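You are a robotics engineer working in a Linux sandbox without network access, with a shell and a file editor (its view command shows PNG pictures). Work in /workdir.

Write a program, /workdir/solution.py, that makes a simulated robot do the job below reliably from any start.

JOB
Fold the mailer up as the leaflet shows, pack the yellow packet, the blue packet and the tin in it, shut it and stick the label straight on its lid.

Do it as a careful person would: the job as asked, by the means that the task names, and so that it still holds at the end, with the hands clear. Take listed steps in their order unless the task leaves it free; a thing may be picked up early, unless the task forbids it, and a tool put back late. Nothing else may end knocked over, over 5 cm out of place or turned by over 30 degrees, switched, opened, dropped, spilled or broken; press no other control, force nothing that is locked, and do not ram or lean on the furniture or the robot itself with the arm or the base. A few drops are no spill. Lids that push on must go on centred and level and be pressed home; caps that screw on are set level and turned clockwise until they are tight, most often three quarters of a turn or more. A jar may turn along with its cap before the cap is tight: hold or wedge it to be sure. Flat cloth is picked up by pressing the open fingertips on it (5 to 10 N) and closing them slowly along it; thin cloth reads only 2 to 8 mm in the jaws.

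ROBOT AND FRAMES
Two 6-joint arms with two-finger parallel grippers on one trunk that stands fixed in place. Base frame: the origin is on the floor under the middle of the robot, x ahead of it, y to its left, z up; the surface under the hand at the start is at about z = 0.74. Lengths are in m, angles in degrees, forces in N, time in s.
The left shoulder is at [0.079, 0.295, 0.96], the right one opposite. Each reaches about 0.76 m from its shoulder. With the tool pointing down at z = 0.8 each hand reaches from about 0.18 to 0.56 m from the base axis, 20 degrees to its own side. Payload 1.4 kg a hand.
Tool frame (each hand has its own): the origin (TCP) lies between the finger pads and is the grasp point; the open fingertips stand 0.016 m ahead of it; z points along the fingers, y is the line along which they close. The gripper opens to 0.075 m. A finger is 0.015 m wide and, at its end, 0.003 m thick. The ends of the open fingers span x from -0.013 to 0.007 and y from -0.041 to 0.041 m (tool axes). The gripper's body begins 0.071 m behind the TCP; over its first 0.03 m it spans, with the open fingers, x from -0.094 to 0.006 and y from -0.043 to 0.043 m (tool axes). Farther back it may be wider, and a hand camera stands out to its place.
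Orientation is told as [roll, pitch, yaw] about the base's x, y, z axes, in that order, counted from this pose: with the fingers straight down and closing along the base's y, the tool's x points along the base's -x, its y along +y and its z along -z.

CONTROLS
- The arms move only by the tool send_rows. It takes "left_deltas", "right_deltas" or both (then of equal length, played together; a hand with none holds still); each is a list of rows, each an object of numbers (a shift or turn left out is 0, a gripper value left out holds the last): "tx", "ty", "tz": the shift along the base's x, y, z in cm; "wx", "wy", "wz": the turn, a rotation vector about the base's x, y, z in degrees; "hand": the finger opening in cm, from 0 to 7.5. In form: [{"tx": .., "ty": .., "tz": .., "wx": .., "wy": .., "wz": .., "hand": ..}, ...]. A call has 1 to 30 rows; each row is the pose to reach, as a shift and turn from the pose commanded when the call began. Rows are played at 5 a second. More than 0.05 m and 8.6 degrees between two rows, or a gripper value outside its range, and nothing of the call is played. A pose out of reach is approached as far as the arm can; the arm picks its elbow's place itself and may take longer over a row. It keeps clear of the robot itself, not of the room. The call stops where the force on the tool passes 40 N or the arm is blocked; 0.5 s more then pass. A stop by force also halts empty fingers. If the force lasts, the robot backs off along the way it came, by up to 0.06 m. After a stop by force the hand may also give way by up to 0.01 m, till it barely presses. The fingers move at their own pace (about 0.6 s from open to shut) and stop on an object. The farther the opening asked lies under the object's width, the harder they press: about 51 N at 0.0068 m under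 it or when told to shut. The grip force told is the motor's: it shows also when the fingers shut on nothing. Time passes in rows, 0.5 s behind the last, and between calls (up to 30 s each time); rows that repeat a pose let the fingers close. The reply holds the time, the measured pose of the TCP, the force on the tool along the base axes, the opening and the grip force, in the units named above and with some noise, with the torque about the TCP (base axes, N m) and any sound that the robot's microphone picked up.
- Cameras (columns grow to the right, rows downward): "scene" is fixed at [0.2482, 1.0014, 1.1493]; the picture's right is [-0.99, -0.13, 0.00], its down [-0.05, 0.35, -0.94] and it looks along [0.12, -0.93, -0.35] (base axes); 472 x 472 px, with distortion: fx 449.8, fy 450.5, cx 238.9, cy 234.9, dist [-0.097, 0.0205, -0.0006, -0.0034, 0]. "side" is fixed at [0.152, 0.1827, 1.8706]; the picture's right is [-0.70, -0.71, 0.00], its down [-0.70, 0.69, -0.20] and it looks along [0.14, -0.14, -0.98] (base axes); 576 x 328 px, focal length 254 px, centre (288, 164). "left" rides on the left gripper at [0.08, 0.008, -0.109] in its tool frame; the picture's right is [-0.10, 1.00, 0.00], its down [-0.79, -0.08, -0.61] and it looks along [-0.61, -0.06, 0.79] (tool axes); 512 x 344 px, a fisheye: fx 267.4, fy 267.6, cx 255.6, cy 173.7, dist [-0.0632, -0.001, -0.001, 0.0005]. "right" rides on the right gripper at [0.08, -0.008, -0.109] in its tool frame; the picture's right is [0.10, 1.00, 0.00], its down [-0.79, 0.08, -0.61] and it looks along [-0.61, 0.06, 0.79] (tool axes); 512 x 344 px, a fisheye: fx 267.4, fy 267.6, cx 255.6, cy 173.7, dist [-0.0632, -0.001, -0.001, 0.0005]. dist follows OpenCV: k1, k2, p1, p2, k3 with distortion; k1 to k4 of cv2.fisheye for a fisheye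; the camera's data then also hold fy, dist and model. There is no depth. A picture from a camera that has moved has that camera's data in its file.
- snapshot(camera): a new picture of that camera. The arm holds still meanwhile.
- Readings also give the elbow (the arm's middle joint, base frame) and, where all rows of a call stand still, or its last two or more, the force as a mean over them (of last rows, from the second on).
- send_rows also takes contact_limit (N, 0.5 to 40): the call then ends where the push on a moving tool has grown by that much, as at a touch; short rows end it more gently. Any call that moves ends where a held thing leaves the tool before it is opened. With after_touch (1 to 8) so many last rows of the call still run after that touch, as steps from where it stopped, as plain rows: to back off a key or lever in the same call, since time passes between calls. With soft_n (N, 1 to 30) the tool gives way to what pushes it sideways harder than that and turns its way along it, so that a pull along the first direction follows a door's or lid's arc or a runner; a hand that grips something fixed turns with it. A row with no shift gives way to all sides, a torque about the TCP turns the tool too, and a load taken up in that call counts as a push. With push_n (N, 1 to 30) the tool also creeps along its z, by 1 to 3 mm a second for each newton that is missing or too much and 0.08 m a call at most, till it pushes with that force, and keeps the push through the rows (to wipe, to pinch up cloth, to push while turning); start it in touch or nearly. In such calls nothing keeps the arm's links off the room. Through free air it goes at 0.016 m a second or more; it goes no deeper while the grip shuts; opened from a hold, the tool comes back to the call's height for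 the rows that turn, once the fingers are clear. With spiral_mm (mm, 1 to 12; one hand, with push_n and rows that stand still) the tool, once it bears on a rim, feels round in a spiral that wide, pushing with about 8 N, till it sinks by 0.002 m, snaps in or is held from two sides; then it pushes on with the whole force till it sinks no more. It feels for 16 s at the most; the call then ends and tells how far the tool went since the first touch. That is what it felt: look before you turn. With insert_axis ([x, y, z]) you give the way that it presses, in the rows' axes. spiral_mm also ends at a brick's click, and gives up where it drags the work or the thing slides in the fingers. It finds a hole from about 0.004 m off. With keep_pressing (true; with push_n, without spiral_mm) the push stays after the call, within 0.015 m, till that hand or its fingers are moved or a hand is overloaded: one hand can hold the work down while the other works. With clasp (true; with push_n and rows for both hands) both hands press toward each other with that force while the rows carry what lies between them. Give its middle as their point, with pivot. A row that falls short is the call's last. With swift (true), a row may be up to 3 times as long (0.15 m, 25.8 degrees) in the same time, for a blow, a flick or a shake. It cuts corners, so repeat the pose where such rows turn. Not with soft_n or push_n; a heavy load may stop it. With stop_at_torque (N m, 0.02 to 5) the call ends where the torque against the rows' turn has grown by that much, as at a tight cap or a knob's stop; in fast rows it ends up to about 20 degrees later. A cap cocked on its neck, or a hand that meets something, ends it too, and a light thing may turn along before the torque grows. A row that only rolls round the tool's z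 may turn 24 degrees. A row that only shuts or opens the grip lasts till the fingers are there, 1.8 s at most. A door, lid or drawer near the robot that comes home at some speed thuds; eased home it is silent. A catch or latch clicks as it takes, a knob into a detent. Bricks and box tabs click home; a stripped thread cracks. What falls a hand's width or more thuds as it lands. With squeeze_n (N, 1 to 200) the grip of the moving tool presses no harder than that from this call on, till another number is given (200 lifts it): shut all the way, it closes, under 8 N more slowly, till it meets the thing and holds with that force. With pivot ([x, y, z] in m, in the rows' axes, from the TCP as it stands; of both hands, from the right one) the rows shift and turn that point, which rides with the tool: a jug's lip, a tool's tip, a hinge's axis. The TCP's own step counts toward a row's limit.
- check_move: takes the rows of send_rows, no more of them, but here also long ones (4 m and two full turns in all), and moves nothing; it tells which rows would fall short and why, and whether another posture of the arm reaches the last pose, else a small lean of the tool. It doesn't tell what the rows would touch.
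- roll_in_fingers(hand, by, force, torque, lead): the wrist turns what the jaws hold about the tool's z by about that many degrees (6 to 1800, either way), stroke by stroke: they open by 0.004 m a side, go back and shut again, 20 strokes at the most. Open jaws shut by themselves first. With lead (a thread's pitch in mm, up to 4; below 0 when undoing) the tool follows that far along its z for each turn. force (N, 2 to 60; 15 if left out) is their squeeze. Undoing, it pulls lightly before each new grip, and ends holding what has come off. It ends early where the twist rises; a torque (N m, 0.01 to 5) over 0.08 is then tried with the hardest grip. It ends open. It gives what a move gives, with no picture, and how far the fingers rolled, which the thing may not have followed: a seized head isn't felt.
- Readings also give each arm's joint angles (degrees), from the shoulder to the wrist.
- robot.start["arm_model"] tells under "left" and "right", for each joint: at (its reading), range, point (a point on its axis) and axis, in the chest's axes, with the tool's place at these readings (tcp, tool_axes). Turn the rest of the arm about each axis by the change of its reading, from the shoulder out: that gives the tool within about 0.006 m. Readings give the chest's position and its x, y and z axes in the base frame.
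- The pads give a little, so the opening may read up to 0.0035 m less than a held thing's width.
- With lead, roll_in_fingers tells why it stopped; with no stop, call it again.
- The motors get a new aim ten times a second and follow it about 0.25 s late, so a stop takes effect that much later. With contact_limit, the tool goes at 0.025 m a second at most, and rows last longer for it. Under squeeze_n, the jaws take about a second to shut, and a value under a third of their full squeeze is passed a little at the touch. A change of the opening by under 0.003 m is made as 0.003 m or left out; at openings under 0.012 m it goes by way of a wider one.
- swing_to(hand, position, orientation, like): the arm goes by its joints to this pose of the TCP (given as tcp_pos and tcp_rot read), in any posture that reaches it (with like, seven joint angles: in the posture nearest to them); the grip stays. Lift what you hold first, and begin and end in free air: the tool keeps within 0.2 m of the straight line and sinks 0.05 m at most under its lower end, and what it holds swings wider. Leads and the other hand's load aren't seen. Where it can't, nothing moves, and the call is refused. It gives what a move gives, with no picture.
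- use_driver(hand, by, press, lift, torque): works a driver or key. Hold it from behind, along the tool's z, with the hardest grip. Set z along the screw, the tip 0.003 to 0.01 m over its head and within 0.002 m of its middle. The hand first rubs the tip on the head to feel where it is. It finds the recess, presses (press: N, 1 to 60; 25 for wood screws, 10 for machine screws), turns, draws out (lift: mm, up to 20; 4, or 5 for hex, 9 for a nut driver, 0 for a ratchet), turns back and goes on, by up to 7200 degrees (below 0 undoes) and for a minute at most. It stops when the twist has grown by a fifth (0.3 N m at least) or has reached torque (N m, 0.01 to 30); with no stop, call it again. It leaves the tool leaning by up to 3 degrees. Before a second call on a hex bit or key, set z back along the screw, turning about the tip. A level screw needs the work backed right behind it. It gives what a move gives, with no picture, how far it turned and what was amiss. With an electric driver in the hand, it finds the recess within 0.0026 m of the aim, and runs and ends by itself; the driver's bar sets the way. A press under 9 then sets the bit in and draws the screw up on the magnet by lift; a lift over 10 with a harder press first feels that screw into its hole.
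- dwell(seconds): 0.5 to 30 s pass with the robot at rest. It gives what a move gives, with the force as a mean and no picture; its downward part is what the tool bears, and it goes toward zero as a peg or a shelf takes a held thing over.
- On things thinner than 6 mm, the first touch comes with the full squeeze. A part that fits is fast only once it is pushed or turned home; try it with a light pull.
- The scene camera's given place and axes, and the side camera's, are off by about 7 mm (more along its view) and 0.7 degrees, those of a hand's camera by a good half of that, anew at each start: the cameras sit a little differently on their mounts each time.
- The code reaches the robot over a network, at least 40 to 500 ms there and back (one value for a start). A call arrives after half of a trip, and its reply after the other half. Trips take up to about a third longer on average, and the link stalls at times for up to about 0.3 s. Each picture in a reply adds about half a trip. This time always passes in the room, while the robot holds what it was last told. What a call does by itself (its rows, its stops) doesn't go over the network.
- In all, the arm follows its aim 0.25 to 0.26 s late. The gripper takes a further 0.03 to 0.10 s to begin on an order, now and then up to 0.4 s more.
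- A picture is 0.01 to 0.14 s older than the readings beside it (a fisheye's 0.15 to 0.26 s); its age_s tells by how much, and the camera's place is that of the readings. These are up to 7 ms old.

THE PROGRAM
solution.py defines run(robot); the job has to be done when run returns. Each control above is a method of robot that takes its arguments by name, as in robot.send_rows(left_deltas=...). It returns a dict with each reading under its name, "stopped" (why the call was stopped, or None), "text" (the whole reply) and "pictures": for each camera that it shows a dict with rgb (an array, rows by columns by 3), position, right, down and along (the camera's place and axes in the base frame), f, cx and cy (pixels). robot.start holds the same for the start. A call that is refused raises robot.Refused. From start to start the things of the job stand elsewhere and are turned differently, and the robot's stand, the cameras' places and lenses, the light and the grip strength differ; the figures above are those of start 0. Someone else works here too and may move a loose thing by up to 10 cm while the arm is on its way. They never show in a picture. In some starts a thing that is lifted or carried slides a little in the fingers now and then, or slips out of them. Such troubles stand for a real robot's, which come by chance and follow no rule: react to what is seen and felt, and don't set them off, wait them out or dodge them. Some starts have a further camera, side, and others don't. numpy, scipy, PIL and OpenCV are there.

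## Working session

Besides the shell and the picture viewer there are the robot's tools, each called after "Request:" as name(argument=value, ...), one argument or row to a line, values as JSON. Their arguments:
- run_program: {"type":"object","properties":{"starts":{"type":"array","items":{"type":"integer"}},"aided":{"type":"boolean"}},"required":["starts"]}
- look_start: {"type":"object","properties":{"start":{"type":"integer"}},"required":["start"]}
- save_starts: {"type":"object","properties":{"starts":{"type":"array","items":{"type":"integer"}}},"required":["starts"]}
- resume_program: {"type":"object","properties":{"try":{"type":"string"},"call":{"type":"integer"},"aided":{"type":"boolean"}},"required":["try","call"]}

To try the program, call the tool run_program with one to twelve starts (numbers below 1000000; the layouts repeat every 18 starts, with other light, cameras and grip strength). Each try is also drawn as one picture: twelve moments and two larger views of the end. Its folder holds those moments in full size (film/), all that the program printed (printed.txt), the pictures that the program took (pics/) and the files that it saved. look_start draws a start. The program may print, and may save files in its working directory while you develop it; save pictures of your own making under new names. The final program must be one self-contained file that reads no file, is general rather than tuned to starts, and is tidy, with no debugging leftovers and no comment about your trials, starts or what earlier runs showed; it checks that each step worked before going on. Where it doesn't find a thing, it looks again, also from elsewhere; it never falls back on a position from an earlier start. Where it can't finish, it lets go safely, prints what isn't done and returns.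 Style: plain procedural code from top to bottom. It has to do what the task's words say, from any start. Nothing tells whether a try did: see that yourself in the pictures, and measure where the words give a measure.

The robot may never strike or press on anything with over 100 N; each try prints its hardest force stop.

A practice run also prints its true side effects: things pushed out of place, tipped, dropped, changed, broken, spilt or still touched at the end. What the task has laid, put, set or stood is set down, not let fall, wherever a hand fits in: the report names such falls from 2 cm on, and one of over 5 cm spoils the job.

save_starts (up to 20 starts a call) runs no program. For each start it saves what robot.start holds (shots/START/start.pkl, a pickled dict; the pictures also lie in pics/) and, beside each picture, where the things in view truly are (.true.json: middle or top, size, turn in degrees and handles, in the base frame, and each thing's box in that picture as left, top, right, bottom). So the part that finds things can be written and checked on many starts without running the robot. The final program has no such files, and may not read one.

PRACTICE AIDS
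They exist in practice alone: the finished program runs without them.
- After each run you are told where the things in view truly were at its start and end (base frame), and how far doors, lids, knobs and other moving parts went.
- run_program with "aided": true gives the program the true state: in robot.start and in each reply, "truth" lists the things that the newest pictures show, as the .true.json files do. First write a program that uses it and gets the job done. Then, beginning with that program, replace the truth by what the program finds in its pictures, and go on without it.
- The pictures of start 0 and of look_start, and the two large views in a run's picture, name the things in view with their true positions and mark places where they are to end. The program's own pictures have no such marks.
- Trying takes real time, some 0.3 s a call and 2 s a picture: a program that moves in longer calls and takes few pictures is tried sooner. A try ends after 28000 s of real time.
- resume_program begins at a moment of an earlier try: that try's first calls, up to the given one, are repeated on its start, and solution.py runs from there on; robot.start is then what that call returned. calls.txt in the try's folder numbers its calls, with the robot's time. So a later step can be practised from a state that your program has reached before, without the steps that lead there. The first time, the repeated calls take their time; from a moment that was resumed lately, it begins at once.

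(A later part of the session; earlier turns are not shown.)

```bash
cd /workdir; cat src/d_fold.py
```

```text
# ---------------------------------------------------------------- folding the walls

def expect(angles):
    """Look at the mailer after a step that should have left these hinges at about these angles."""
    S["angles"].update(angles)
    return locate(*angles)


def on_panel(panel, x, y):
    """Where a point of the flat blank is now."""
    return apply(folded(S["angles"])[panel], (x / 1000, y / 1000, CARD / 2)) * 1000


def press(hand, x, y, R, load, z=4.0):
    """Set the shut fingertips down from above and press with the given force."""
    use_tip(hand)
    go(hand, at((x, y, z + 7), R), 0, step=0.02, rest=0)
    return go(hand, [at((x, y, z), R), (at((x, y, z), R), pushing(*load))], step=0.003)


def let_up(hand, height=20):
    T = S["aim"][hand]
    return go(hand, [T, shifted(T, UP * height / 1000)], step=0.02, rest=0)


def scoop(hand, x, y, heading, sg):
    """Get the rear finger under a flat edge: lift it by friction, then swing the fingertip's other corner under it."""
    corner = np.array([-7, -20 * sg, 16.0])
    ahead = np.array([cosd(heading), sind(heading), 0])
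    edge = np.array([x, y, 0.0])
    use_tip(hand, corner)

    def place(forward, z, yaw, tilt, swing, push=0, down=0):
        R = lean(heading + sg * yaw, tilt, 90 * sg) @ turn((0, 1, 0), -swing)
        return at(edge + ahead * forward + UP * z, R, corner), pushing(*(ahead * push - UP * down))

    for yaw, tilt, push in ((9, 16, 3.5), (6, 12, 4.2), (13, 20, 3.5), (9, 10, 3.2)):
        level = (yaw, tilt, -5 - yaw * tilt / 57)
        travel(hand, place(-6, 30, *level)[0], 40, rest=0)
        go(hand, place(-6, 8, *level), step=0.02, rest=0)
        go(hand, [place(-6, 0, *level), place(-6, 0, *level, down=1.5)], step=0.003)
        edge[2] = tip_place(hand)[2]
        go(hand, place(0, 0, *level, push, 1.5), step=0.003)
        edge += ahead * ((tip_place(hand) - edge) @ ahead)
        go(hand, [place(0, 0, *level, push), place(0, 12, *level, push)], step=0.006)
        go(hand, place(0, 12, yaw, tilt, 22, push), twist=4)
        sh(hand, "swung")  #DBG
        if (tip_place(hand) - edge) @ ahead < 5:
            go(hand, [place(0, 12, 0, 30, 22, push), place(4, 12, 0, 50, 22, 2), place(18, 14, 0, 50, 20)], step=0.006, rest=0)
            return
        go(hand, [place(-8, 16, yaw, tilt, 0), place(-8, 30, yaw, tilt, 0)], rest=0)
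    raise Failed("no finger got under the card")


def arc(hinge, out, radius, angles, R, tip=TIP, push=0.0):
    """Waypoints that take a fingertip round a level hinge, pressing the way it goes."""
    hinge, out = np.array(hinge, float), np.array([*out, 0.0])
    return [(at(hinge + radius * (out * cosd(a) + UP * sind(a)), R, tip), pushing(*(push * (UP * cosd(a) - out * sind(a)))))
            for a in angles]


def fold_front():
    x, hinge, out = -28, (-28, -54, 1.4), (0, -1)
    hold = lean(-70, 35, -90)
    travel("left", at((x, 150, 60), hold), 0, rest=0)
    press("left", x, 150, hold, (0, -1, -11))
    scoop("right", x, -126, 90, 1)
    R, pad = lean(90, 55, 90), (0, -20, 16)
    use_tip("right", pad)
    go("right", at((x, -105, 10), R, pad), step=0.006)
    let_up("left", 30)
    go("left", at((x, 5, 32), hold), rest=0)
    go("left", at((x, 5, 14), hold), step=0.008, rest=0)
    move({"left": [at((x, 5, 4), hold), (at((x, 5, 4), hold), pushing(0, -1.5, -12))],
          "right": [(at((x, -105, 10), R, pad), pushing(0, 0.5, 2))]}, step=0.003, rest=0)
    sh("right", "held")  #DBG
    go("right", arc(hinge, out, 52, range(30, 91, 15), R, pad, 3), step=0.012)
    sh("right", "up")  #DBG
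    go("right", arc(hinge, out, 52, [70, 50, 35], R, pad), step=0.02, rest=0)
    draw_back("right", 45)
    let_up("left", 12)
    press("left", x, 42, hold, (0, -1, -10))
    expect({"front": 40})
    use_tip("right")
    x, hinge = -10, (-10, -54, 1.4)
    go("right", [at((x, -130, 24), R), at((x, -106, 20), R)], 0, step=0.015, rest=0)
    R = lean(90, 48, 90)
    go("right", arc(hinge, out, 52, [30, 50], R) + arc(hinge, out, 52, range(70, 151, 20), R, push=2.5), step=0.015, rest=0)
    go("right", (S["aim"]["right"], pushing(0, 1.5, -6.5)))
    sh("right", "over")  #DBG
    let_up("left", 90)
    sh("right", "done")  #DBG
    S["angles"].update({"left front ear": -10, "right front ear": -10})
    expect({"front": 141})


def fold_back():
    x, hinge, out = 0, (0, 54, 1.4), (0, 1)
    travel("left", at((x, 304, 90), lean(-90, 20, -90)), 40, rest=0)
    scoop("left", x, 297.5, -90, -1)
    R, pad = lean(-77, 52, -90), (0, 20, 16)
    use_tip("left", pad)
    go("left", arc(hinge, out, 220, range(12, 113, 10), R, pad, 0.7), step=0.03)
    sh("left", "up")  #DBG
    go("left", arc(hinge, out, 220, [97, 82, 67], R, pad) + arc(hinge, out, 275, [60], R, pad))
    sh("left", "off")  #DBG
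    expect({"back": 48})
    use_tip("left")
    R = lean(-80, 60, -90)
    go("left", [at((x, 265, 180), lean(-80, 46, -90)), at((x, 232, 70), R), at((x, 170, 28), R)], 0, rest=0)
    go("left", at((x, 105, 26), R), step=0.02)
    sh("left", "behind")  #DBG
    pin = [(S["aim"]["right"], S["push"]["right"])]
    for a, push, y, z, tilt, load in ((55, 0, 0, 0, 0, 0), (75, 1, 0, 0, 0, 0), (95, 2.5, 0, 0, 0, 0), (110, 2.5, -13, 28, 58, (2, -4)), (125, 2.5, -16, 27, 62, (2, -3)),
                                  (132, 2.5, -45, 27, 62, (1.5, -1)), (140, 3, -58, 22, 64, (0.5, 0)), (146, 8, -63, 20, 64, (0, 0))):
        T = arc(hinge, out, 55, [a], lean(-80, np.interp(a, [50, 110], [60, 42]), -90))[0][0]
        dip = np.interp(a, [55, 140, 146], [-20, 68, 85])
        pin = [(at((-10, y, z), lean(90, tilt, 90)), pushing(0, *load))] if tilt else pin
        move({"left": [(T, pushing(0, -push * cosd(dip), -push * sind(dip)))], "right": pin}, step=0.012)
    sh("left", "over")  #DBG
    S["reply"] = S["robot"].dwell(seconds=10)
    sh("left", "over")  #DBG
    R = lean(-80, 45, -90)
    go("left", arc(hinge, out, 58, [140, 120, 100, 80, 60], R), step=0.015, rest=0)
    draw_back("left", 60)
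    draw_back("right", 40)
    sh("left", "done")  #DBG
    S["angles"].update({"left front ear": 0, "right front ear": 0})
    expect({"front": 84, "back": 78})


def hold_front(hand):
    """Take the front wall by its faces, leaning away from the other side."""
    sg = SIDE[hand]
    grasp = at((42 * sg, on_panel("front", 0, -106)[1], 52), lean(90 + 90 * sg, 28), (0, 0, 0))
    use_tip(hand)
    travel(hand, shifted(grasp, UP * 0.06 - grasp[:3, 2] * 0.02), 45, rest=0)
    go(hand, grasp, step=0.02)
    go(hand, grasp, 0)
    S["aim"][hand] = true_pose(hand)
    sh(hand, "grasp")  #DBG


def hold_lid(hand):
    """Take the lid by its upper corner and stand the back wall upright."""
    sg = SIDE[hand]

    def grasp(y, angle, back=0):
        R = turn((1, 0, 0), angle - 90) @ lean(90 + 90 * sg, 30, 180)
        return at(np.array([62 * sg, y, 158]) - R[:, 2] * back, R)

    y = on_panel("lid", 0, 215)[1]
    use_tip(hand)
    travel(hand, grasp(y, 90, 80), OPEN, rest=0)
    go(hand, grasp(y, 88), step=0.02)
    go(hand, [(grasp(y, 88), np.zeros(3), w) for w in (60, 45, 30, 20, 10, 0)])
    sh(hand, "lid")  #DBG
    go(hand, [(grasp(y, 88), -3 * UP), (grasp(54, 91), -4 * UP)], step=0.01)
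    sh(hand, "upright")  #DBG


def hold_side(hand, y, z, back):
    """Take a finished side wall between the jaws and weigh the mailer down."""
    T = at((87.5 * SIDE[hand], y, z), astride(hand, 0, back))
    go(hand, T, 30)
    go(hand, T, 0)
    go(hand, (T, -4 * UP))
    sh(hand, "side")  #DBG


def let_go(hand, opening, distance):
    go(hand, S["aim"][hand], opening)
    draw_back(hand, distance)


def carry(hand, places, load=2):
    """Lead the held mailer through the given poses."""
    grasp = inv(S["box"]) @ S["aim"][hand]
    path, before = [], S["box"]
    for place in places:
        path += [(between(before, place, s) @ grasp, -load * UP) for s in np.linspace(0, 1, int(gap(before, place)[1] / 15) + 2)[1:]]
        before = place
    S["box"] = before
    return go(hand, path, step=0.02, twist=5)


# For an ear at -20, 80 and 165 degrees: the tool's heading, tilt and roll, the fingertip's height and the opening.
EAR_PUSH = {-1: ((-34, -20, -3), (38, 51, 60), (85, 85, 85), (22, 30, 36), (0, 0, 0)),
            1: ((-12, -42, -52), (62, 57, 60), (65, 45, 0), (38, 53, 51), (0, 0, 24))}


def fold_ear(hand, end):
    """Turn an ear in, and on against its wall, so that it springs back no farther than square."""
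    sg = SIDE[hand]
    use_tip(hand)

    def place(angle, push=0):
        heading, tilt, roll, z, opening = (np.interp(angle, (-20, 80, 165), row) for row in EAR_PUSH[end])
        along, across = np.array([sg * cosd(angle), -end * sind(angle), 0]), np.array([sg * sind(angle), end * cosd(angle), 0])
        point = np.array([87.3 * sg, 54 * end, z]) + 37 * along + 5 * across
        return at(point, lean(90 + sg * (90 + heading), tilt, roll * sg), (0, -sg * opening / 2, 16)), pushing(*(-push * across)), opening

    start = place(-28)[0]
    travel(hand, shifted(start, pushing(0.055 * sg, 0, 0.04)), 0, rest=0)
    go(hand, [shifted(start, pushing(0.03 * sg, 0, 0)), start], step=0.02, rest=0)
    go(hand, [place(a, 1.5) for a in (0, 30, 60, 80, 110, 140, 160)], step=0.012, rest=8)
    sh(hand, "ear")  #DBG
    go(hand, [place(a) for a in (140, 110, 80)], step=0.012, rest=0)
    go(hand, shifted(place(80)[0], pushing(0.07 * sg, 0, 0.015)), rest=0)
    sh(hand, "ears")  #DBG


def astride(hand, tilt, back=0):
    """The jaws across the hand's own side wall, tilted toward the mailer's middle and toward its back."""
    return turn((1, 0, 0), back) @ lean(90 + 90 * SIDE[hand], tilt, 90 * SIDE[hand])


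def seat_tabs(hand):
    """Lever the inner wall's foot over its slots, then press the wall home with the palm while the jaws let go."""
    sg, clicks = SIDE[hand], S["clicks"]
    use_tip(hand)
    go(hand, [(at((87.5 * sg, 17, 34), astride(hand, 0, 40)), np.zeros(3), 14.5)], step=0.012, twist=5, rest=0)
    levered = at((93 * sg, 17, 24), astride(hand, -11, 40))
    go(hand, levered, step=0.003, twist=3)
    sh(hand, "levered")  #DBG
    use_tip(hand, (6, 0, -66))
    go(hand, (levered, pushing(-1.5 * sg, 0, -20)), rest=3)
    sh(hand, "hooked")  #DBG
    upright = at((87.5 * sg, 17, 25), astride(hand, 0, 40))
    go(hand, [(upright, pushing(-2.5 * sg, 0, -load), 24) for load in (20, 24)], twist=3, rest=4)
    sh(hand, "home")  #DBG
    go(hand, upright)
    use_tip(hand)
    return S["clicks"] - clicks


def fold_side(hand):
    sg, holder, y = SIDE[hand], OTHER[hand], -24

    def facing(tilt, back=0):
        return astride(hand, tilt, back)

    level, R = S["box"], facing(50)
    use_tip(hand)
    travel(hand, at((sg * 256, y, 85), R), 0, rest=0)
    pivot = pose(p=(-0.0907 * sg, 0, 0))
    carry(holder, [level @ pivot @ pose(turn((0, 1, 0), -20 * sg)) @ inv(pivot)])
    sh(holder, "tilted")  #DBG
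    tilted, S["box"] = S["box"], level
    go(hand, [at((sg * 235, y, 66), R), at((sg * 205, y, 66), R)], step=0.02)
    S["box"] = tilted
    carry(holder, [level], 5)
    sh(hand, "under")  #DBG
    hinge, out = (sg * 90.7, y, 1.4), (sg, 0)
    go(hand, arc(hinge, out, 128, [35, 50, 65], R, push=1) + arc(hinge, out, 126, [80, 94], facing(45, 10), push=1), step=0.02)
    sh(hand, "raised")  #DBG
    for angle, tilt, back, opening, radius in ((12, 42, 12, 75, 58), (35, 32, 15, 75, 58), (60, 22, 18, 75, 57), (90, 8, 20, 75, 56), (115, 2, 20, 68, 54), (140, 0, 20, 48, 50), (160, 0, 20, 30, 45), (176, 0, 24, 16, 40)):
        tip = (0, sg * opening / 2, 16)
        point = (sg * (86 - radius * sind(angle) - 3 * (angle > 100)), y, 77 + radius * cosd(angle))
        go(hand, (at(point, facing(tilt, back), tip), pushing(-2 * sg * cosd(min(angle, 90)), 0, -2 * sind(angle)), opening), step=0.012, twist=5, rest=0)
        sh(hand, "roll %d" % angle)  #DBG


def face_robot():
    """Take the mailer by its front wall and turn that wall toward the robot."""
    let_up("right", 80)
    travel("right", parked("right"))
    go("left", [shifted(S["aim"]["left"], pushing(-0.15, 0.03, 0.05)), at((-150, 60, 175), lean(-20, 30)), at((-95, -56, 150), lean(0, 28))])
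    locate("front", "back")
    hold_front("left")
    x, y = S["work"]
    carry("left", [on_table(x + 0.006, y - 0.02, -22), on_table(max(x, 0.405), y, -52), on_table(0.41, 0.16, -82)])
    sh("left", "carried")  #DBG


def finish_side(hand):
    fold_side(hand)
    if hand == "left":
        let_go("right", 40, 60)
        go("right", shifted(S["aim"]["right"], (0, -0.08, 0)))
    clicks = seat_tabs(hand)
    print("#DBG clicks", clicks)
    if not clicks:
        raise Failed(f"the {hand} wall's tabs did not go home")
    S["angles"].update({f"{hand} {name}": 90 for name in ("outer", "top", "inner", "front ear", "back ear")}, front=89, back=89)


PACKING = (0.41, 0.085, -84)


def fold_sides():
    locate("front", "back")
    fold_ear("right", -1)
    let_go("left", 45, 70)
    go("left", at((-170, -20, 210), lean(10, 25, -40)))
    S["angles"]["right front ear"] = 92
    locate("front", "back", "right front ear")
    hold_lid("left")
    expect({"back": 90, "lid": 0})
    fold_ear("right", 1)
    expect({"right back ear": 92})
    checkpoint("rears")  #DBG
    finish_side("right")
    hold_side("right", -14, 48, 35)
    let_go("left", 45, 70)
    go("left", at((-190, 0, 210), lean(10, 25, -40)))
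    locate("lid", "right top")
    checkpoint("rside")  #DBG
    carry("right", [on_table(0.42, 0.116, -88)])
    locate()
    fold_ear("left", -1)
    expect({"left front ear": 92})
    fold_ear("left", 1)
    expect({"left back ear": 92})
    checkpoint("lears")  #DBG
    finish_side("left")
    hold_side("left", 5, 45, 35)
    carry("left", [on_table(*PACKING)])
    locate("lid", "left top")
```

```bash
cd /workdir; cat src/b_blank.py src/c_model.py
```

```text
# ---------------------------------------------------------------- the flat blank

CARD = 0.0027
HALF_OUTLINE = [
    (10, -126), (87.3, -126), (87.3, -124), (113, -123), (137.5, -108), (137.5, -55.5), (164, -55.5), (164, -52),
    (170.5, -51), (241.5, -48), (241.5, -37), (244, -36), (244, -19), (241.5, -18), (241.5, 18), (244, 19), (244, 36),
    (241.5, 37), (241.5, 48), (170.5, 51), (164, 52), (164, 55.5), (137.5, 55.5), (137.5, 108), (113, 123), (87.3, 124),
    (82, 128), (95, 133), (110, 141), (125, 153), (138, 166), (143.5, 175), (143.5, 202), (80, 224), (79.3, 231),
    (75, 232), (75, 278), (72, 287), (65, 294.5), (55, 297.5)]
OUTLINE = np.array(HALF_OUTLINE + [(-x, y) for x, y in HALF_OUTLINE[::-1]]) / 1000


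def plane(middle, reach, cell, height=0.0):
    """A square grid of points at a height over the table."""
    steps = np.arange(-reach, reach, cell)
    return np.stack(np.meshgrid(middle[0] + steps, middle[1] + steps, [TABLE + height], indexing="ij"), -1)[:, :, 0]


def match(evidence, grid, patches, yaws):
    """The place where a pattern of weighted polygons suits the evidence on the grid best, and how well (1 at most)."""
    cell = grid[1, 0, 0] - grid[0, 0, 0]
    half, best = int(np.linalg.norm(patches[0][0], axis=1).max() / cell) + 1, (None, -np.inf)
    for yaw in yaws:
        pattern = np.zeros((2 * half + 1,) * 2, np.float32)
        for outline, weight in patches:
            corners = outline @ turn(UP, yaw)[:2, :2].T / cell + half
            cv2.fillPoly(pattern, [np.round(corners[:, ::-1] * 16).astype(np.int32)], weight, shift=4)
        scores = cv2.matchTemplate(evidence.astype(np.float32), pattern, cv2.TM_CCORR) / abs(pattern).sum()
        i, j = np.unravel_index(scores.argmax(), scores.shape)
        if scores[i, j] > best[1]:
            best = on_table(*grid[i + half, j + half, :2], yaw), scores[i, j]
    return best


def along_edges(polygon, spacing):
    """Points along an anticlockwise polygon, with the direction of the edge at each."""
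    points, directions = [], []
    for a, b in zip(polygon, np.roll(polygon, -1, 0)):
        count = int(np.linalg.norm(b - a) / spacing)
        points += [a + (b - a) * (i + 0.5) / count for i in range(count)]
        directions += [unit(b - a)] * count
    return np.array(points), np.array(directions)


def search_blank(views):
    """The flat blank's rough pose, and how well the pictures agree with it."""
    grid, evidence = plane((0.45, 0.03), 0.62, 0.005), 0
    for view in views:
        pixels = project(view, grid)
        lit = sample(view["light"], pixels) > 0.5 * np.percentile(view["light"], 70)
        evidence = evidence + np.clip((sample(view["pink"], pixels) - 0.17) * 12, -1, 1) * lit
    surround = (OUTLINE - (0, 0.05)) * 1.14 + (0, 0.05)
    return match(np.clip(evidence, -1, 1), grid, [(surround, -0.7), (OUTLINE, 1)], range(0, 360, 4))


def pink_edges(view, pixels, normals, reach):
    """How far along each normal the picture turns from pink to plain, and whether it does."""
    steps = np.arange(-reach - 3, reach + 3.1, 0.5)
    probe = pixels[:, None] + normals[:, None] * steps[:, None]
    pink, light = sample(view["pink"], probe, np.nan), sample(view["light"], probe)
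    drop = np.nan_to_num(pink[:, 4:-8] - pink[:, 8:-4])
    drop *= (light[:, 12:] > 0.7 * light[:, :-12]) & (pink[:, :-12] > 0.2) & (pink[:, 12:] < 0.17) & (light[:, :-12] > 35)
    rows, j = np.arange(len(drop)), np.clip(drop.argmax(1), 1, drop.shape[1] - 2)
    before, peak, after = drop[rows, j - 1], drop[rows, j], drop[rows, j + 1]
    fine = np.clip(0.5 * (before - after) / np.minimum(before - 2 * peak + after, -1e-6), -1, 1)
    return steps[6:-6][j] + 0.5 * fine, peak > 0.08


def image_normals(view, points, tangents, outward, T=None):
    pixels = project(view, points, T)
    t = project(view, points + tangents * 1e-3, T) - pixels
    normals = t[:, ::-1] * [1, -1] / (np.linalg.norm(t, axis=1, keepdims=True) + 1e-9)
    flip = ((project(view, points + outward * 1e-3, T) - pixels) * normals).sum(1) < 0
    normals[flip] *= -1
    return pixels, normals


def fit_blank(view, blank):
    """The camera's pose in the blank's frame from the outline, with its weight matrix; None if it does not fit."""
    points, tangents = along_edges(OUTLINE, 0.004)
    keep = (abs(points[:, 0]) > 0.011) | (points[:, 1] > 0)
    points = np.c_[points, np.full(len(points), CARD / 2)][keep]
    tangents = np.c_[tangents, np.zeros(len(tangents))][keep]
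    T = inv(blank) @ view["pose"]
    for reach in (24, 16, 10, 6, 4, 3):
        pixels, normals = image_normals(view, points, tangents, np.cross(tangents, UP), T)
        offsets, good = pink_edges(view, pixels, normals, reach)
        if good.sum() < 100:
            return None
        target = (pixels + normals * offsets[:, None])[good]

        def misfit(x):
            errors = ((project(view, points[good], T @ nudge(x)) - target) * normals[good]).sum(1)
            return np.r_[errors, x[3:] * 50]

        fit = least_squares(misfit, np.zeros(6), loss="soft_l1", f_scale=reach / 6, x_scale=0.01, max_nfev=8)
        T = T @ nudge(fit.x)
    if np.median(abs(fit.fun)) > 0.55:
        return None
    spread = np.linalg.inv(fit.jac.T @ fit.jac) * 1.0 ** 2 + np.diag([0.002] * 3 + [0.0006] * 3) ** 2
    return T, np.linalg.cholesky(np.linalg.inv(spread)).T


# ---------------------------------------------------------------- calibration of the arms on the blank

def solve_calibration(shots, blanks):
    """Joint offsets, camera mounts and the blank's poses that explain all shots; returns the last shot's misfit."""
    prior = np.tile(np.r_[np.radians([1.5, 1.5, 1.5, 3, 2, 3]), np.radians([0.4] * 3), [0.004] * 3], 2)

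    def misfit(x):
        errors = [x[:24] / prior]
        for hand, q, T, weight, index in shots:
            arm = x[12 * HANDS.index(hand):][:12]
            D = inv(on_table(*x[24 + 3 * index:][:3]) @ T) @ camera_pose(hand, q, arm[:6], arm[6:])
            errors.append(weight @ np.r_[cv2.Rodrigues(D[:3, :3])[0].ravel(), D[:3, 3]])
        return np.concatenate(errors)

    start = np.concatenate([np.r_[S["offset"][h], S["mount"][h]] for h in HANDS] + [flat(b) for b in blanks])
    scale = np.r_[prior, [0.01, 0.01, 1] * len(blanks)]
    fit = least_squares(misfit, start, x_scale=scale, max_nfev=8)
    return fit.x, np.linalg.norm(fit.fun[-6:])


def keep_calibration(x, blanks):
    for i, hand in enumerate(HANDS):
        S["aim"][hand] = fk(hand, ik(hand, S["aim"][hand])[0] - S["offset"][hand] + x[12 * i:12 * i + 6])
        S["offset"][hand], S["mount"][hand] = x[12 * i:12 * i + 6], x[12 * i + 6:12 * i + 12]
    blanks[:] = [on_table(*b) for b in x[24:].reshape(-1, 3)]
    S["box"] = blanks[-1]


def parked(hand):
    return pose(axes((0.25, 0, -1), (-1, 0, 0)), (0.3, -0.42 * SIDE[hand], 0.98))


def calibration_poses(hand, count):
    """Varied, reachable poses in free air from which the hand's camera sees the blank."""
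    rng = np.random.default_rng(1)
    middle = apply(S["box"], (0, 0.05, 0))
    out = unit((middle - shoulder(hand)) * [1, 1, 0])
    found = []
    for _ in range(1500):
        z = turn(UP, rng.uniform(-100, 100)) @ out * np.tan(np.radians(rng.uniform(0, 50))) - UP
        R = axes(z, turn(UP, rng.uniform(-105, 105)) @ -out)
        sight = R @ unit((-0.4, 0, 0.9))
        if sight[2] > -0.6:
            continue
        camera = middle + sight * rng.uniform(0.22, 0.3) / sight[2] + np.r_[rng.uniform(-0.04, 0.04, 2), 0]
        T = pose(R, camera - R @ (0.08, 0, -0.109))
        q, margin = ik(hand, T)
        lowest = apply(T, [(0, 0.04, 0.016), (0, -0.04, 0.016), (-0.094, 0, -0.06), (0.1, 0, -0.11)])
        if margin > 12 and lowest[:, 2].min() > TABLE + 0.11 and 0.22 < lowest[:, 0].min() and lowest[:, 0].max() < 0.57:
            if (lowest[:, 1] * SIDE[hand]).max() < 0.2:
                found.append((q, T))
    if len(found) < count:
        raise Failed("no place to look at the blank from")
    joints = np.array([q for q, _ in found]) * [2, 1.5, 1, 1, 1, 0.7]
    chosen = [int(np.linalg.norm(joints - joints.mean(0), axis=1).argmin())]
    while len(chosen) < count:
        chosen.append(int(np.linalg.norm(joints[:, None] - joints[chosen], axis=2).min(1).argmax()))
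    order = chosen[:1]
    while len(order) < count:
        order.append(min(set(chosen) - set(order), key=lambda i: abs(joints[i] - joints[order[-1]]).max()))
    return [found[i][1] for i in order]


def glide_path(hand, T):
    """Through free air, by the joints, never lower than the lower end."""
    floor = min(S["aim"][hand][2, 3], T[2, 3])
    return [shifted(P, UP * max(0, floor - P[2, 3])) for P in joint_path(hand, S["aim"][hand], T)]


def glide(hand, T, grip=None):
    return go(hand, glide_path(hand, T), grip, rest=4)


def calibrate():
    """Find the blank, and learn from pictures of it how far each arm's readings are off."""
    move({h: joint_path(h, S["aim"][h], parked(h)) for h in HANDS}, {h: OPEN for h in HANDS})
    S["box"], share = search_blank([look("scene"), look("left"), look("right")])
    if share < 0.3:
        S["box"] = on_table(0.42, 0, -90)
    shots, blanks = [], []
    for hand in HANDS:
        for T in calibration_poses(hand, 8):
            glide(hand, T)
            view = look(hand)
            guess = S["box"]
            fit = fit_blank(view, guess) if any(s[0] == hand for s in shots) else None
            if fit is None:
                guess = search_blank([view])[0]
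                fit = fit_blank(view, guess)
            if fit is None:
                print("#DBG no fit")
                continue
            blanks += [] if blanks else [guess]
            x, misfit = solve_calibration(shots + [(hand, view["joints"], *fit, len(blanks) - 1)], blanks)
            if misfit > 7:  # the blank has been moved
                blanks.append(on_table(*flat(view["pose"] @ inv(fit[0]))))
                x, misfit = solve_calibration(shots + [(hand, view["joints"], *fit, len(blanks) - 1)], blanks)
            shots.append((hand, view["joints"], *fit, len(blanks) - 1))
            keep_calibration(x, blanks)
            pass
        glide(hand, parked(hand))
        if sum(s[0] == hand for s in shots) < 5:
            raise Failed("the blank was not seen well enough")


# ---------------------------------------------------------------- the mailer's panels

def both_ways(half):
    return half + [(-x, y) for x, y in half[::-1]]


def mailer_panels():
    """name: (parent, hinge's distance from the middle, way out from the hinge, outline), in mm on the flat blank."""
    panels = {
        "base": (None, 0, (0, 0), both_ways([(90.7, -54), (90.7, 54)])),
        "front": ("base", 54, (0, -1), both_ways([(10, -126), (87.3, -126), (87.3, -54)])),
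        "back": ("base", 54, (0, 1), both_ways([(87.3, 54), (87.3, 127)])),
        "lid": ("back", 127, (0, 1), both_ways([(79.3, 127), (79.3, 231.6)])),
        "tuck": ("lid", 231.6, (0, 1), both_ways([(75, 231.6), (75, 278), (72, 287), (65, 294.5), (55, 297.5)]))}
    ear = [(87.3, 56), (137.5, 56), (137.5, 108), (113, 123), (87.3, 124)]
    sided = {
        "front ear": ("front", 87.3, [(x, -y) for x, y in ear[::-1]]),
        "back ear": ("back", 87.3, ear),
        "wing": ("lid", 79.3, [(79.3, 128), (95, 133), (110, 141), (125, 153), (138, 166), (143.5, 175), (143.5, 202), (79.3, 224)]),
        "outer": ("base", 90.7, [(90.7, -55.5), (164, -55.5), (164, 55.5), (90.7, 55.5)]),
        "top": ("outer", 164, [(164, -52), (170.5, -51), (170.5, 51), (164, 52)]),
        "inner": ("top", 170.5, [(170.5, -51), (241.5, -48), (241.5, -37), (244, -36), (244, -19), (241.5, -18), (241.5, 18),
                                 (244, 19), (244, 36), (241.5, 37), (241.5, 48), (170.5, 51)])}
    for hand, sg in SIDE.items():
        for name, (parent, hinge, outline) in sided.items():
            parent = parent if parent in panels else f"{hand} {parent}"
            panels[f"{hand} {name}"] = (parent, hinge, (sg, 0), [(sg * x, y) for x, y in outline[::sg]])
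    return panels


PANELS = mailer_panels()


def folded(angles):
    """For each panel, the pose that takes it from the flat blank to where these hinge angles put it."""
    frames = {None: np.eye(4)}
    for name, (parent, hinge, out, _) in PANELS.items():
        R = turn((out[1], -out[0], 0), angles.get(name, 0))
        point = np.array([out[0] * hinge / 1000, out[1] * hinge / 1000, CARD / 2])
        frames[name] = frames[parent] @ pose(R, point - R @ point)
    return frames
```

```bash
cd /workdir; cat src/c_see.py src/dbg.py exp.py tools/build.py tmp/p1.py
```

```text
# ---------------------------------------------------------------- seeing the mailer

def dense(outline):
    corners = np.c_[outline, np.zeros(len(outline))] / 1000
    return np.vstack([np.linspace(a, b, int(np.linalg.norm(b - a) / 0.006) + 1, endpoint=False) for a, b in zip(corners, np.roll(corners, -1, 0))])


LOOPS = [dense(panel[3]) for panel in PANELS.values()]
RIM = np.vstack(LOOPS)
RIM_STEP = np.vstack([np.roll(loop, -1, 0) - loop for loop in LOOPS])
RIM_PANEL = np.concatenate([np.full(len(loop), i) for i, loop in enumerate(LOOPS)])
HINGES = list(PANELS)[1:]


def panel_frames(state):
    """The panels' poses for a state: the mailer's x, y and yaw, then its hinges' angles."""
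    frames = folded(dict(zip(HINGES, state[3:])))
    return on_table(*state[:3]) @ np.array([frames[name] for name in PANELS])


def placed(frames, panels, points):
    return np.einsum("nij,nj->ni", frames[panels, :3, :3], points) + frames[panels, :3, 3]


def silhouette(view, frames, T):
    """Where the mailer would show, and the rims of the panels' faces that are turned to the camera."""
    inner = ((T[:3, 3] - frames[:, :3, 3]) * frames[:, :3, 2]).sum(1) > CARD / 2
    rim = RIM + np.outer(inner[RIM_PANEL], UP * CARD)
    pixels = project(view, placed(frames, RIM_PANEL, rim), T)
    mask = np.zeros(view["light"].shape, np.uint8)
    for i in range(len(LOOPS)):
        cv2.fillPoly(mask, [np.round(pixels[RIM_PANEL == i] * 16).astype(np.int32)], 1, shift=4)
    return mask, rim


def weigh(view):
    """Adds to a view how much each pixel speaks for card: not at all where an arm may hide it."""
    hidden = np.zeros(view["light"].shape, np.uint8)
    for hand in set(HANDS) - {view["name"]}:
        for centre, radius in zip(*balls(hand, true_pose(hand))):
            sight = centre - view["pose"][:3, 3]
            if unit(sight) @ view["pose"][:3, 2] > 0.1:
                cv2.circle(hidden, np.round(project(view, centre)).astype(int).tolist(), int(view["f"] * radius / np.linalg.norm(sight)), 1, -1)
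    level = np.percentile(view["light"], 70)
    pink = np.clip((view["pink"] - 0.17) * 12, -1, 1)
    view["evidence"] = pink * np.where(pink > 0, view["light"] > 0.2 * level, (view["light"] > 0.55 * level) & (hidden == 0))
    view["hidden"] = hidden * (pink < 0)
    return view


def rough_fit(views, state, spread):
    """Climb to the state whose silhouettes cover the most card and the least else."""
    def score(x):
        frames = panel_frames(x)
        covers = [(v["evidence"][silhouette(v, frames, v["pose"])[0] > 0].sum(), np.linalg.norm(v["pose"][:3, 3] - frames[0, :3, 3])) for v in views]
        return sum(cover * (max(far, 0.15) / v["f"]) ** 2 for v, (cover, far) in zip(views, covers)) - 2e-5 * (((x - state) / spread) ** 2).sum()

    best, top = state, score(state)
    for size in (1.5, 0.7, 0.3):
        for _ in range(4):
            before = top
            for step in np.diag(spread * size)[np.r_[True, True, True, spread[3:] > 6]]:
                for x in (best + step, best - step):
                    best, top = max((best, top), (x, score(x)), key=lambda pair: pair[1])
            if top == before:
                break
    return best


def outline_edges(view, frames, T, reach):
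    """Points of the silhouette: panel, place on it, normal in the picture and the edge found along it; and how many were in sight."""
    mask, rim = silhouette(view, frames, T)
    points = rim + RIM_STEP / 2
    pixels = project(view, placed(frames, RIM_PANEL, points), T)
    along = project(view, placed(frames, RIM_PANEL, points + RIM_STEP / 2), T) - pixels
    normals = along[:, ::-1] * [1, -1] / (np.linalg.norm(along, axis=1, keepdims=True) + 1e-9)
    ahead, behind = (sum(sample(mask, pixels + normals * d * sg, 1) for d in (1.6, 5)) for sg in (1, -1))
    normals[behind < ahead] *= -1
    keep = np.flatnonzero((np.minimum(ahead, behind) == 0) & (np.maximum(ahead, behind) > 0) & (sample(view["hidden"], pixels + 3 * normals, 1) == 0))
    offsets, found = pink_edges(view, pixels[keep], normals[keep], reach)
    in_sight = found | (abs(sample(view["evidence"], pixels[keep] + 3 * normals[keep]) * sample(view["evidence"], pixels[keep] - 3 * normals[keep])) > 0.3)
    keep = keep[found]
    return (RIM_PANEL[keep], points[keep], normals[keep], pixels[keep] + normals[keep] * offsets[found, None]), in_sight.sum()


def fine_fit(views, state, expected, spread):
    """Fit state and cameras to the pink edges. Gives the state, its uncertainty and the share of the outline that agrees."""
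    loose = [[0.012] * 3 + [0.008] * 3 if v["name"] == "scene" else [0.003] * 3 + [0.001] * 3 for v in views]
    scale, count = np.r_[spread, np.ravel(loose)], len(state)
    x = np.r_[state - expected, np.zeros(6 * len(views))] / scale

    def unpack(x):
        values = x * scale
        return panel_frames(expected + values[:count]), [v["pose"] @ nudge(n) for v, n in zip(views, values[count:].reshape(-1, 6))]

    def misfit(x):
        frames, poses = unpack(x)
        return np.concatenate([((project(v, placed(frames, panels, points), T) - target) * normals).sum(1)
                               for v, T, (panels, points, normals, target) in zip(views, poses, edges)])

    for reach in (20, 14, 9, 6, 4, 3):
        frames, poses = unpack(x)
        edges, in_sight = zip(*(outline_edges(v, frames, T, reach) for v, T in zip(views, poses)))
        errors = misfit(x)
        slopes = np.stack([(misfit(x + step) - errors) / 1e-3 for step in np.eye(len(x)) * 1e-3], 1)
        step = np.zeros(len(x))
        for _ in range(6):
            weights = 0.25 / (1 + ((errors + slopes @ step) / (reach / 4)) ** 2) ** 1.5
            stiffness = (slopes.T * weights) @ slopes + np.eye(len(x))
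            step = -np.linalg.solve(stiffness, (slopes.T * weights) @ errors + x)
        x = x + step
    doubt = np.sqrt(np.diag(np.linalg.inv(stiffness))) * scale
    return expected + (x * scale)[:count], doubt[:count], (abs(errors + slopes @ step) < 1.5).sum() / (sum(in_sight) + 10)


def fit_mailer(views, box, angles, unsure):
    expected = np.r_[flat(box), [angles.get(name, 0) for name in HINGES]]
    spread = np.r_[0.02, 0.02, 8, [15 if name in unsure else 3 for name in HINGES]]
    fit = fine_fit(views, expected, expected, spread)
    if fit[2] < 0.85:
        fit = max(fit, fine_fit(views, rough_fit(views, expected, spread), expected, spread), key=lambda f: f[2])
    return fit


def locate(*unsure, cameras=("left", "right", "scene")):
    """Take the mailer's place, and the angles of the hinges named, from new pictures."""
    views = [weigh(look(name)) for name in cameras]
    state, doubt, share = fit_mailer(views, S["box"], S["angles"], unsure)
    state, doubt, share = seen(views, unsure, state, doubt, share)  #DBG
    if share < 0.55 or doubt[:2].max() > 0.003:
        return False
    S["box"] = on_table(*state[:3])
    S["angles"].update({name: state[3 + HINGES.index(name)] for name in unsure})
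    return True


# ---------------------------------------------------------------- seeing the goods and the label

GOOD = np.array([116.0, 46, 16])
HUES = {"tin": 25, "yellow packet": 70, "blue packet": 223}
LABEL_HEIGHT = 0.075


def find_good(view, name):
    """The good's place, if the picture shows all of it lying flat."""
    cell = 0.0015
    grid = plane((0.5, 0.3), 0.45, cell, GOOD[2] / 2000)
    red, green, blue = view["tint"].transpose(2, 0, 1)
    coloured = (abs(wrap(np.degrees(np.arctan2(green - blue, red - green)) - HUES[name])) < 13) & (np.hypot(green - blue, red - green) > 0.24)
    mask = (sample(coloured.astype(np.float32), project(view, grid)) > 0.5).astype(np.uint8)
    mask = cv2.morphologyEx(cv2.morphologyEx(mask, cv2.MORPH_CLOSE, np.ones((5, 5))), cv2.MORPH_OPEN, np.ones((2, 2)))
    for contour in cv2.findContours(mask, cv2.RETR_EXTERNAL, cv2.CHAIN_APPROX_SIMPLE)[0]:
        corners = grid[0, 0, :2] + (cv2.boxPoints(cv2.minAreaRect(contour))[:, ::-1] - 0.5) * cell
        short, long = sorted([corners[1] - corners[0], corners[2] - corners[1]], key=np.linalg.norm)
        place = on_table(*corners.mean(0), np.degrees(np.arctan2(long[1], long[0])))
        sight = apply(inv(place), view["pose"][:3, 3])
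        extra = np.linalg.norm([long, short], axis=1) * 1000 - GOOD[:2] - GOOD[2] * abs(sight[:2] / sight[2])
        if -10 < extra.min() and extra.max() < 7:
            return place
    return None


def find_label(view):
    """The label's place on its feeder, if the picture shows it."""
    def rectangle(x, near, far):
        return np.array([(-x, near), (x, near), (x, far), (-x, far)]) / 1000

    patches = [(rectangle(58, -19, 95), -1), (rectangle(30, -19, 45), 2)]
    middle, reach, cell, yaws = (0.42, -0.3), 0.42, 0.004, np.arange(0, 360, 6)
    for _ in range(2):
        grid = plane(middle, reach, cell, LABEL_HEIGHT)
        level = 0.6 * np.percentile(view["light"], 70)
        above_fingers = view["light"][:int(view["cy"])]
        evidence = np.clip(3 * np.log((sample(above_fingers, project(view, grid), level) + 1) / level), -1, 1)
        place, share = match(evidence, grid, patches, yaws)
        middle, reach, cell, yaws = place[:2, 3], 0.13, 0.0008, flat(place)[2] + np.arange(-7, 7.1, 0.5)
    return shifted(place, UP * LABEL_HEIGHT) if share > 0.75 else None


import pickle
np.set_printoptions(precision=4, suppress=True, linewidth=200)
MUTE=[]
def angles(t=None):
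    t=t or S['reply'].get('truth') or []
    m=[x for x in t if x['name']=='mailer']
    return ' '.join(f"{''.join(w[0] for w in x['name'].split()[1:]) if x['name']!='mailer lid' else 'lid'}={x['now']:.0f}" for x in t if abs(x.get('now',0))>2.5 and not any(k in x['name'] for k in MUTE))+(" |%.0f %.0f %.0f %.0f t%.0f"%(*np.array(m[0]['centre'])*1000,m[0]['yaw'],m[0]['tilt']) if m else '')
def sh(h,tag=''):
    pt=S['tip'][h]*1000
    f=lambda T:apply(inv(S['box'])@T,np.array(pt)/1000)*1000
    j=lambda v,n=0:','.join('%.*f'%(n,x) for x in v)
    print(tag,h[0],'t%.0f'%S['reply']['clock'],j(f(true_pose(h))),'e',j(f(true_pose(h))-f(S['aim'][h])),'F',j(force(h)@S['box'][:3,:3]),'w%.1f'%width(h),angles())
def dump():
    print('STATE',repr({k:{h:np.round(S[k][h],6).tolist() for h in HANDS} for k in ('offset','mount','slack','sent','aim')}|{'box':np.round(S['box'],6).tolist()}))
import base64, zlib
class Counter:
    def __init__(s,r,n=0): s.r=r; s.n=n; s.start=r.start; s.Refused=r.Refused
    def __getattr__(s,k):
        f=getattr(s.r,k)
        def g(**kw):
            s.n+=1; o=f(**kw)
            for l in o.get('text','').splitlines():
                if l and not l.startswith(('left_','right_','clock','chest','truth','right joints','left joints','stops so far','taken','picture','scene','left:','right:')): print('!!',l[:170])
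            if 'truth' in o: S['truth']=o['truth']; S['truths']=S.get('truths',[])[-3:]+[o['truth']]
            return o
        return g
def checkpoint(name):
    st={k:v for k,v in S.items() if k not in ('robot',)}; st['calls']=S['robot'].n
    st['reply']={k:v for k,v in S['reply'].items() if k!='pictures'}
    pickle.dump(st,open(f'ck_{name}.pkl','wb')); print('CK',name,S['robot'].n)
def restore(robot):
    S.clear(); S.update(pickle.loads(zlib.decompress(base64.b64decode(CKPT)))); S['robot']=Counter(robot,S['calls'])
    S.setdefault('clicks',0); S.setdefault('grip',{h:float(np.clip(round(width(h)),0,75)) for h in HANDS}); S.setdefault('push',{h:np.zeros(3) for h in HANDS}); S.setdefault('tip',{h:np.array([0,0,.016]) for h in HANDS})

def FB(*f): return S['box'][:3,:3]@np.array(f,float)
def tip(h): return apply(inv(S['box'])@true_pose(h),S['tip'][h])*1000
def tbox():
    m=[x for x in S['truth'] if x['name']=='mailer']
    return on_table(*m[0]['centre'][:2],m[0]['yaw']) if m else None
def sync():
    if 'tcorr' not in S: S['tcorr']=S['box']@inv(tbox())
    if tbox() is not None: S['box']=S['tcorr']@tbox()
def ang(n): return [x['now'] for x in S['truth'] if x['name']=='mailer '+n]
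def fest(h):
    """force at the tip from the joints' deflection, box frame"""
    q=ik(h,read_pose(h))[0]; qc=ik(h,S['sent'][h])[0]; J=jacobian(h,q,apply(read_pose(h),S['tip'][h]))[:,:3]
    w=1/(LAG*STIFFNESS); return np.linalg.lstsq(J*w[:,None],(qc-q)*STIFFNESS*w,rcond=None)[0]@S['box'][:3,:3]
def both(paths,grips=None,**o): return move({h:joint_path(h,S['aim'][h],T) for h,T in paths.items()},grips,**o)
def A(): return angles().split('|')[0]
def cen(n):
    r=[x['centre'] for x in S['truth'] if x['name']=='mailer '+n]
    return np.array(r[0]) if r else np.full(3,np.nan)
def guard(mm=25):
    m=[x for x in S['truth'] if x['name']=='mailer']; b=S['box']; sync()
    if m and (m[0]['tilt']>6 or gap(b,S['box'])[0]>mm/1000): raise Failed('box moved')
def tnames(): return {x['name']:x for x in S.get('truth') or []}
def dbg_place(name,place):
    c=[x for x in S.get('truth') or [] if x['name']==name.split()[-1]]
    if not c: print('see',name,np.round(flat(place),3)); return
    t=min(c,key=lambda x:np.hypot(*(place[:2,3]-x['centre'][:2]))); T=S.get('tcorr',np.eye(4))@on_table(*t['centre'][:2],t['yaw']); d=flat(inv(T)@place)
    print('see',name,np.round(flat(place),3),'err %.0f,%.0f,%.1f'%(d[0]*1000,d[1]*1000,wrap(2*d[2])/2))
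TN={'front':'front wall','back':'back wall','tuck':'tuck flap','lid':'lid'}|{f'{h} {a}':f'{h} {b}' for h in HANDS for a,b in (('front ear','front ear'),('back ear','back ear'),('wing','lid wing'),('outer','outer wall'),('top','wall top'),('inner','inner wall'))}
def seen(views,unsure,state,doubt,share):
    import time
    tr={}
    for t in S.get('truths',[])[-len(views):]: tr.update({x['name']:x for x in t})
    S['nloc']=S.get('nloc',0)+1; m=tr.get('mailer') or tr.get('mailer inside'); e=''
    if m:
        d=flat(inv(S.get('tcorr',np.eye(4))@on_table(*m['centre'][:2],m['yaw']))@on_table(*state[:3])); e='err %.1f,%.1f,%.1f t%s'%(d[0]*1000,d[1]*1000,d[2],m.get('tilt'))
    mv=flat(inv(S['box'])@on_table(*state[:3]))
    print('LOC',S['nloc'],'t%.0f'%S['reply']['clock'],'share %.2f doubt %.1f moved %.0f,%.0f,%.0f'%(share,doubt[:2].max()*1000,mv[0]*1000,mv[1]*1000,mv[2]),e,' '.join('%s %.0f(%.0f)/%.0f'%(n,state[3+HINGES.index(n)],doubt[3+HINGES.index(n)],tr.get('mailer '+TN[n],{}).get('now',np.nan)) for n in unsure))
    pickle.dump(dict(views=[{k:v for k,v in w.items() if k not in('light','tint','pink','evidence')} for w in views],white=S['white'],box=S['box'],angles=dict(S['angles']),unsure=unsure,truth=tr,tcorr=S.get('tcorr'),state=state),open('loc%02d.pkl'%S['nloc'],'wb'))
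    if m and 'tcorr' in S and S.get('subst'):
        state=state.copy(); bad=[]
        if np.hypot(*d[:2])>.006 or abs(d[2])>3 or share<.55 or doubt[:2].max()>.003: state[:3]=flat(S['tcorr']@on_table(*m['centre'][:2],m['yaw'])); bad.append('pose'); share=1; doubt=doubt*0
        for i,n in enumerate(HINGES):
            t=tr.get('mailer '+TN[n],{}).get('now')
            if t is not None and n in unsure and abs(t-state[3+i])>10: state[3+i]=t; bad.append(n)
        off=['%s %.0f/%.0f'%(n,S['angles'].get(n,0),tr['mailer '+TN[n]]['now']) for n in HINGES if n not in unsure and 'mailer '+TN[n] in tr and abs(tr['mailer '+TN[n]]['now']-S['angles'].get(n,0))>8]
        if bad or off: print('   SUBST',bad,'OFF',off)
        if m.get('tilt',0)>20: raise Failed('tipped')
    return state,doubt,share
def lab(tag):
    look('right'); t=[x for x in S['truth'] if x['name']=='label']; B=tbox()
    print('label',tag,'t%.0f w%.2f'%(S['reply']['clock'],width('right')),' '.join(f"{x['centre']} {np.round(apply(inv(B),x['centre'])*1000) if B is not None else ''} yaw {x['yaw']}/{flat(B)[2] if B is not None else 0:.0f} tilt {x['tilt']} {x['foot_top_z']}" for x in t))

import builtins
def print(*a,**k):
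    if __import__('os').environ.get('DRY'): return builtins.print(*a,**k)
    with open('log.txt','a') as f: builtins.print(*a,file=f,**k)
def guarded(f):
    import traceback
    try: f()
    except Exception as e: print(traceback.format_exc()[-700:]); builtins.print('FAILED',repr(e)[:150],'t',S['reply']['clock'])
def stages():
    fold_front(); checkpoint('front')
    fold_back(); checkpoint('back')
    face_robot(); checkpoint('held')
    fold_sides(); checkpoint('sides')
    pack(); checkpoint('packed')
    fold_flaps(); checkpoint('flaps')
    shut(); checkpoint('shut')
    label_mailer()
def run(robot):
    start_up(Counter(robot)); S['truth']=robot.start.get('truth'); t0=tbox()
    def job():
        calibrate(); S['tcorr']=S['box']@inv(t0); print('tcorr',flat(inv(t0)@S['box']),'t',S['reply']['clock']); checkpoint('cal')
        set_out(); print('work',S['work'],S['edge'])
        clear_goods(); checkpoint('clear')
        turn_blank(); S['tcorr']=S['box']@inv(tbox()); S['subst']=1; checkpoint('turned')
        stages()
    guarded(job)
#!/usr/bin/env python3
"""build.py [ckpt.pkl] : src/[a-z]_*.py + dbg + exp.py -> solution.py"""
import sys,glob,base64,zlib,pickle
s=''.join(open(f).read() for f in sorted(glob.glob('/workdir/src/?_*.py')))+open('/workdir/src/dbg.py').read()
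if len(sys.argv)>1:
    b=open(sys.argv[1],'rb').read(); s+=f'\nCKPT={base64.b64encode(zlib.compress(b))!r}\n'; print('resume at call',pickle.loads(b)['calls'])
s+='\n'+open('/workdir/exp.py').read()
open('/workdir/solution.py','w').write(s); compile(s,'solution.py','exec')
import sys; sys.path.insert(0,'/workdir/tools'); sys.path.insert(0,'/workdir/tmp')
from design import *
import design as D,time
from layouts import things,EDGE
from d10 import L
np.set_printoptions(precision=3,suppress=True)
rng=np.random.default_rng(0)
for s in range(18):
    T=things(s); m=[t for t in T if t['name']=='mailer'][0]; t0=time.time()
    S['box']=on_table(*m['centre'][:2],m['yaw']); S['feeder']=shifted(on_table(*L[s]),UP*.075)
    S['goods']={str(i):on_table(*t['centre'][:2],t['yaw']) for i,t in enumerate(t for t in T if t['name'] in('packet','tin'))}
    choose_work_area()
    line=f"{s} work {S['work']} edge {S['edge']-EDGE[s]:.3f} "
    try:
      for _ in range(7):
        names = [name for name, place in S["goods"].items() if not (out_of_the_way(place) and way_to_grasp(place))]
        if not names: break
        name = min(names, key=lambda name: np.linalg.norm(S["goods"][name][:2, 3] - (0.36, 0.56)))
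        way=way_to_grasp(S['goods'][name],(18, 22, 26, 10, 30, 34, 38, 2, -8))
        if way is None:
            line+=' HOOK'; p=S['goods'][name]; h=radial('left',p[:3,3])[1]; S['goods'][name]=on_table(p[0,3]-.05*cosd(h),p[1,3]-.05*sind(h),h+30); continue
        S['goods'][name]=parking_place(name,way[0]); line+=' t%d>%.2f,%.2f,%.0f'%(way[0],*flat(S['goods'][name]))
      goal = on_table(*S["work"], 5) @ inv(MIDDLE); line+=' |'; near=9
      for _ in range(8):
        if gap(S["box"], goal)[0] < 0.018 and gap(S["box"], goal)[1] < 5: break
        nooks,way=plan_stroke(goal); S['box']=way[-1]; line+=' %d:%.0f'%(len(way),flat(way[-1])[2])
        near=min(near,min(from_block(apply(inv(S['feeder'])@b,RIM),(0,.038,0),(.06,.059,1)).min() for b in way))
      line+=' feeder %.0f'%(near*1000)
    except Failed as e: line+=' FAILED '+str(e)
    print(line,'%.1fs'%(time.time()-t0))
```

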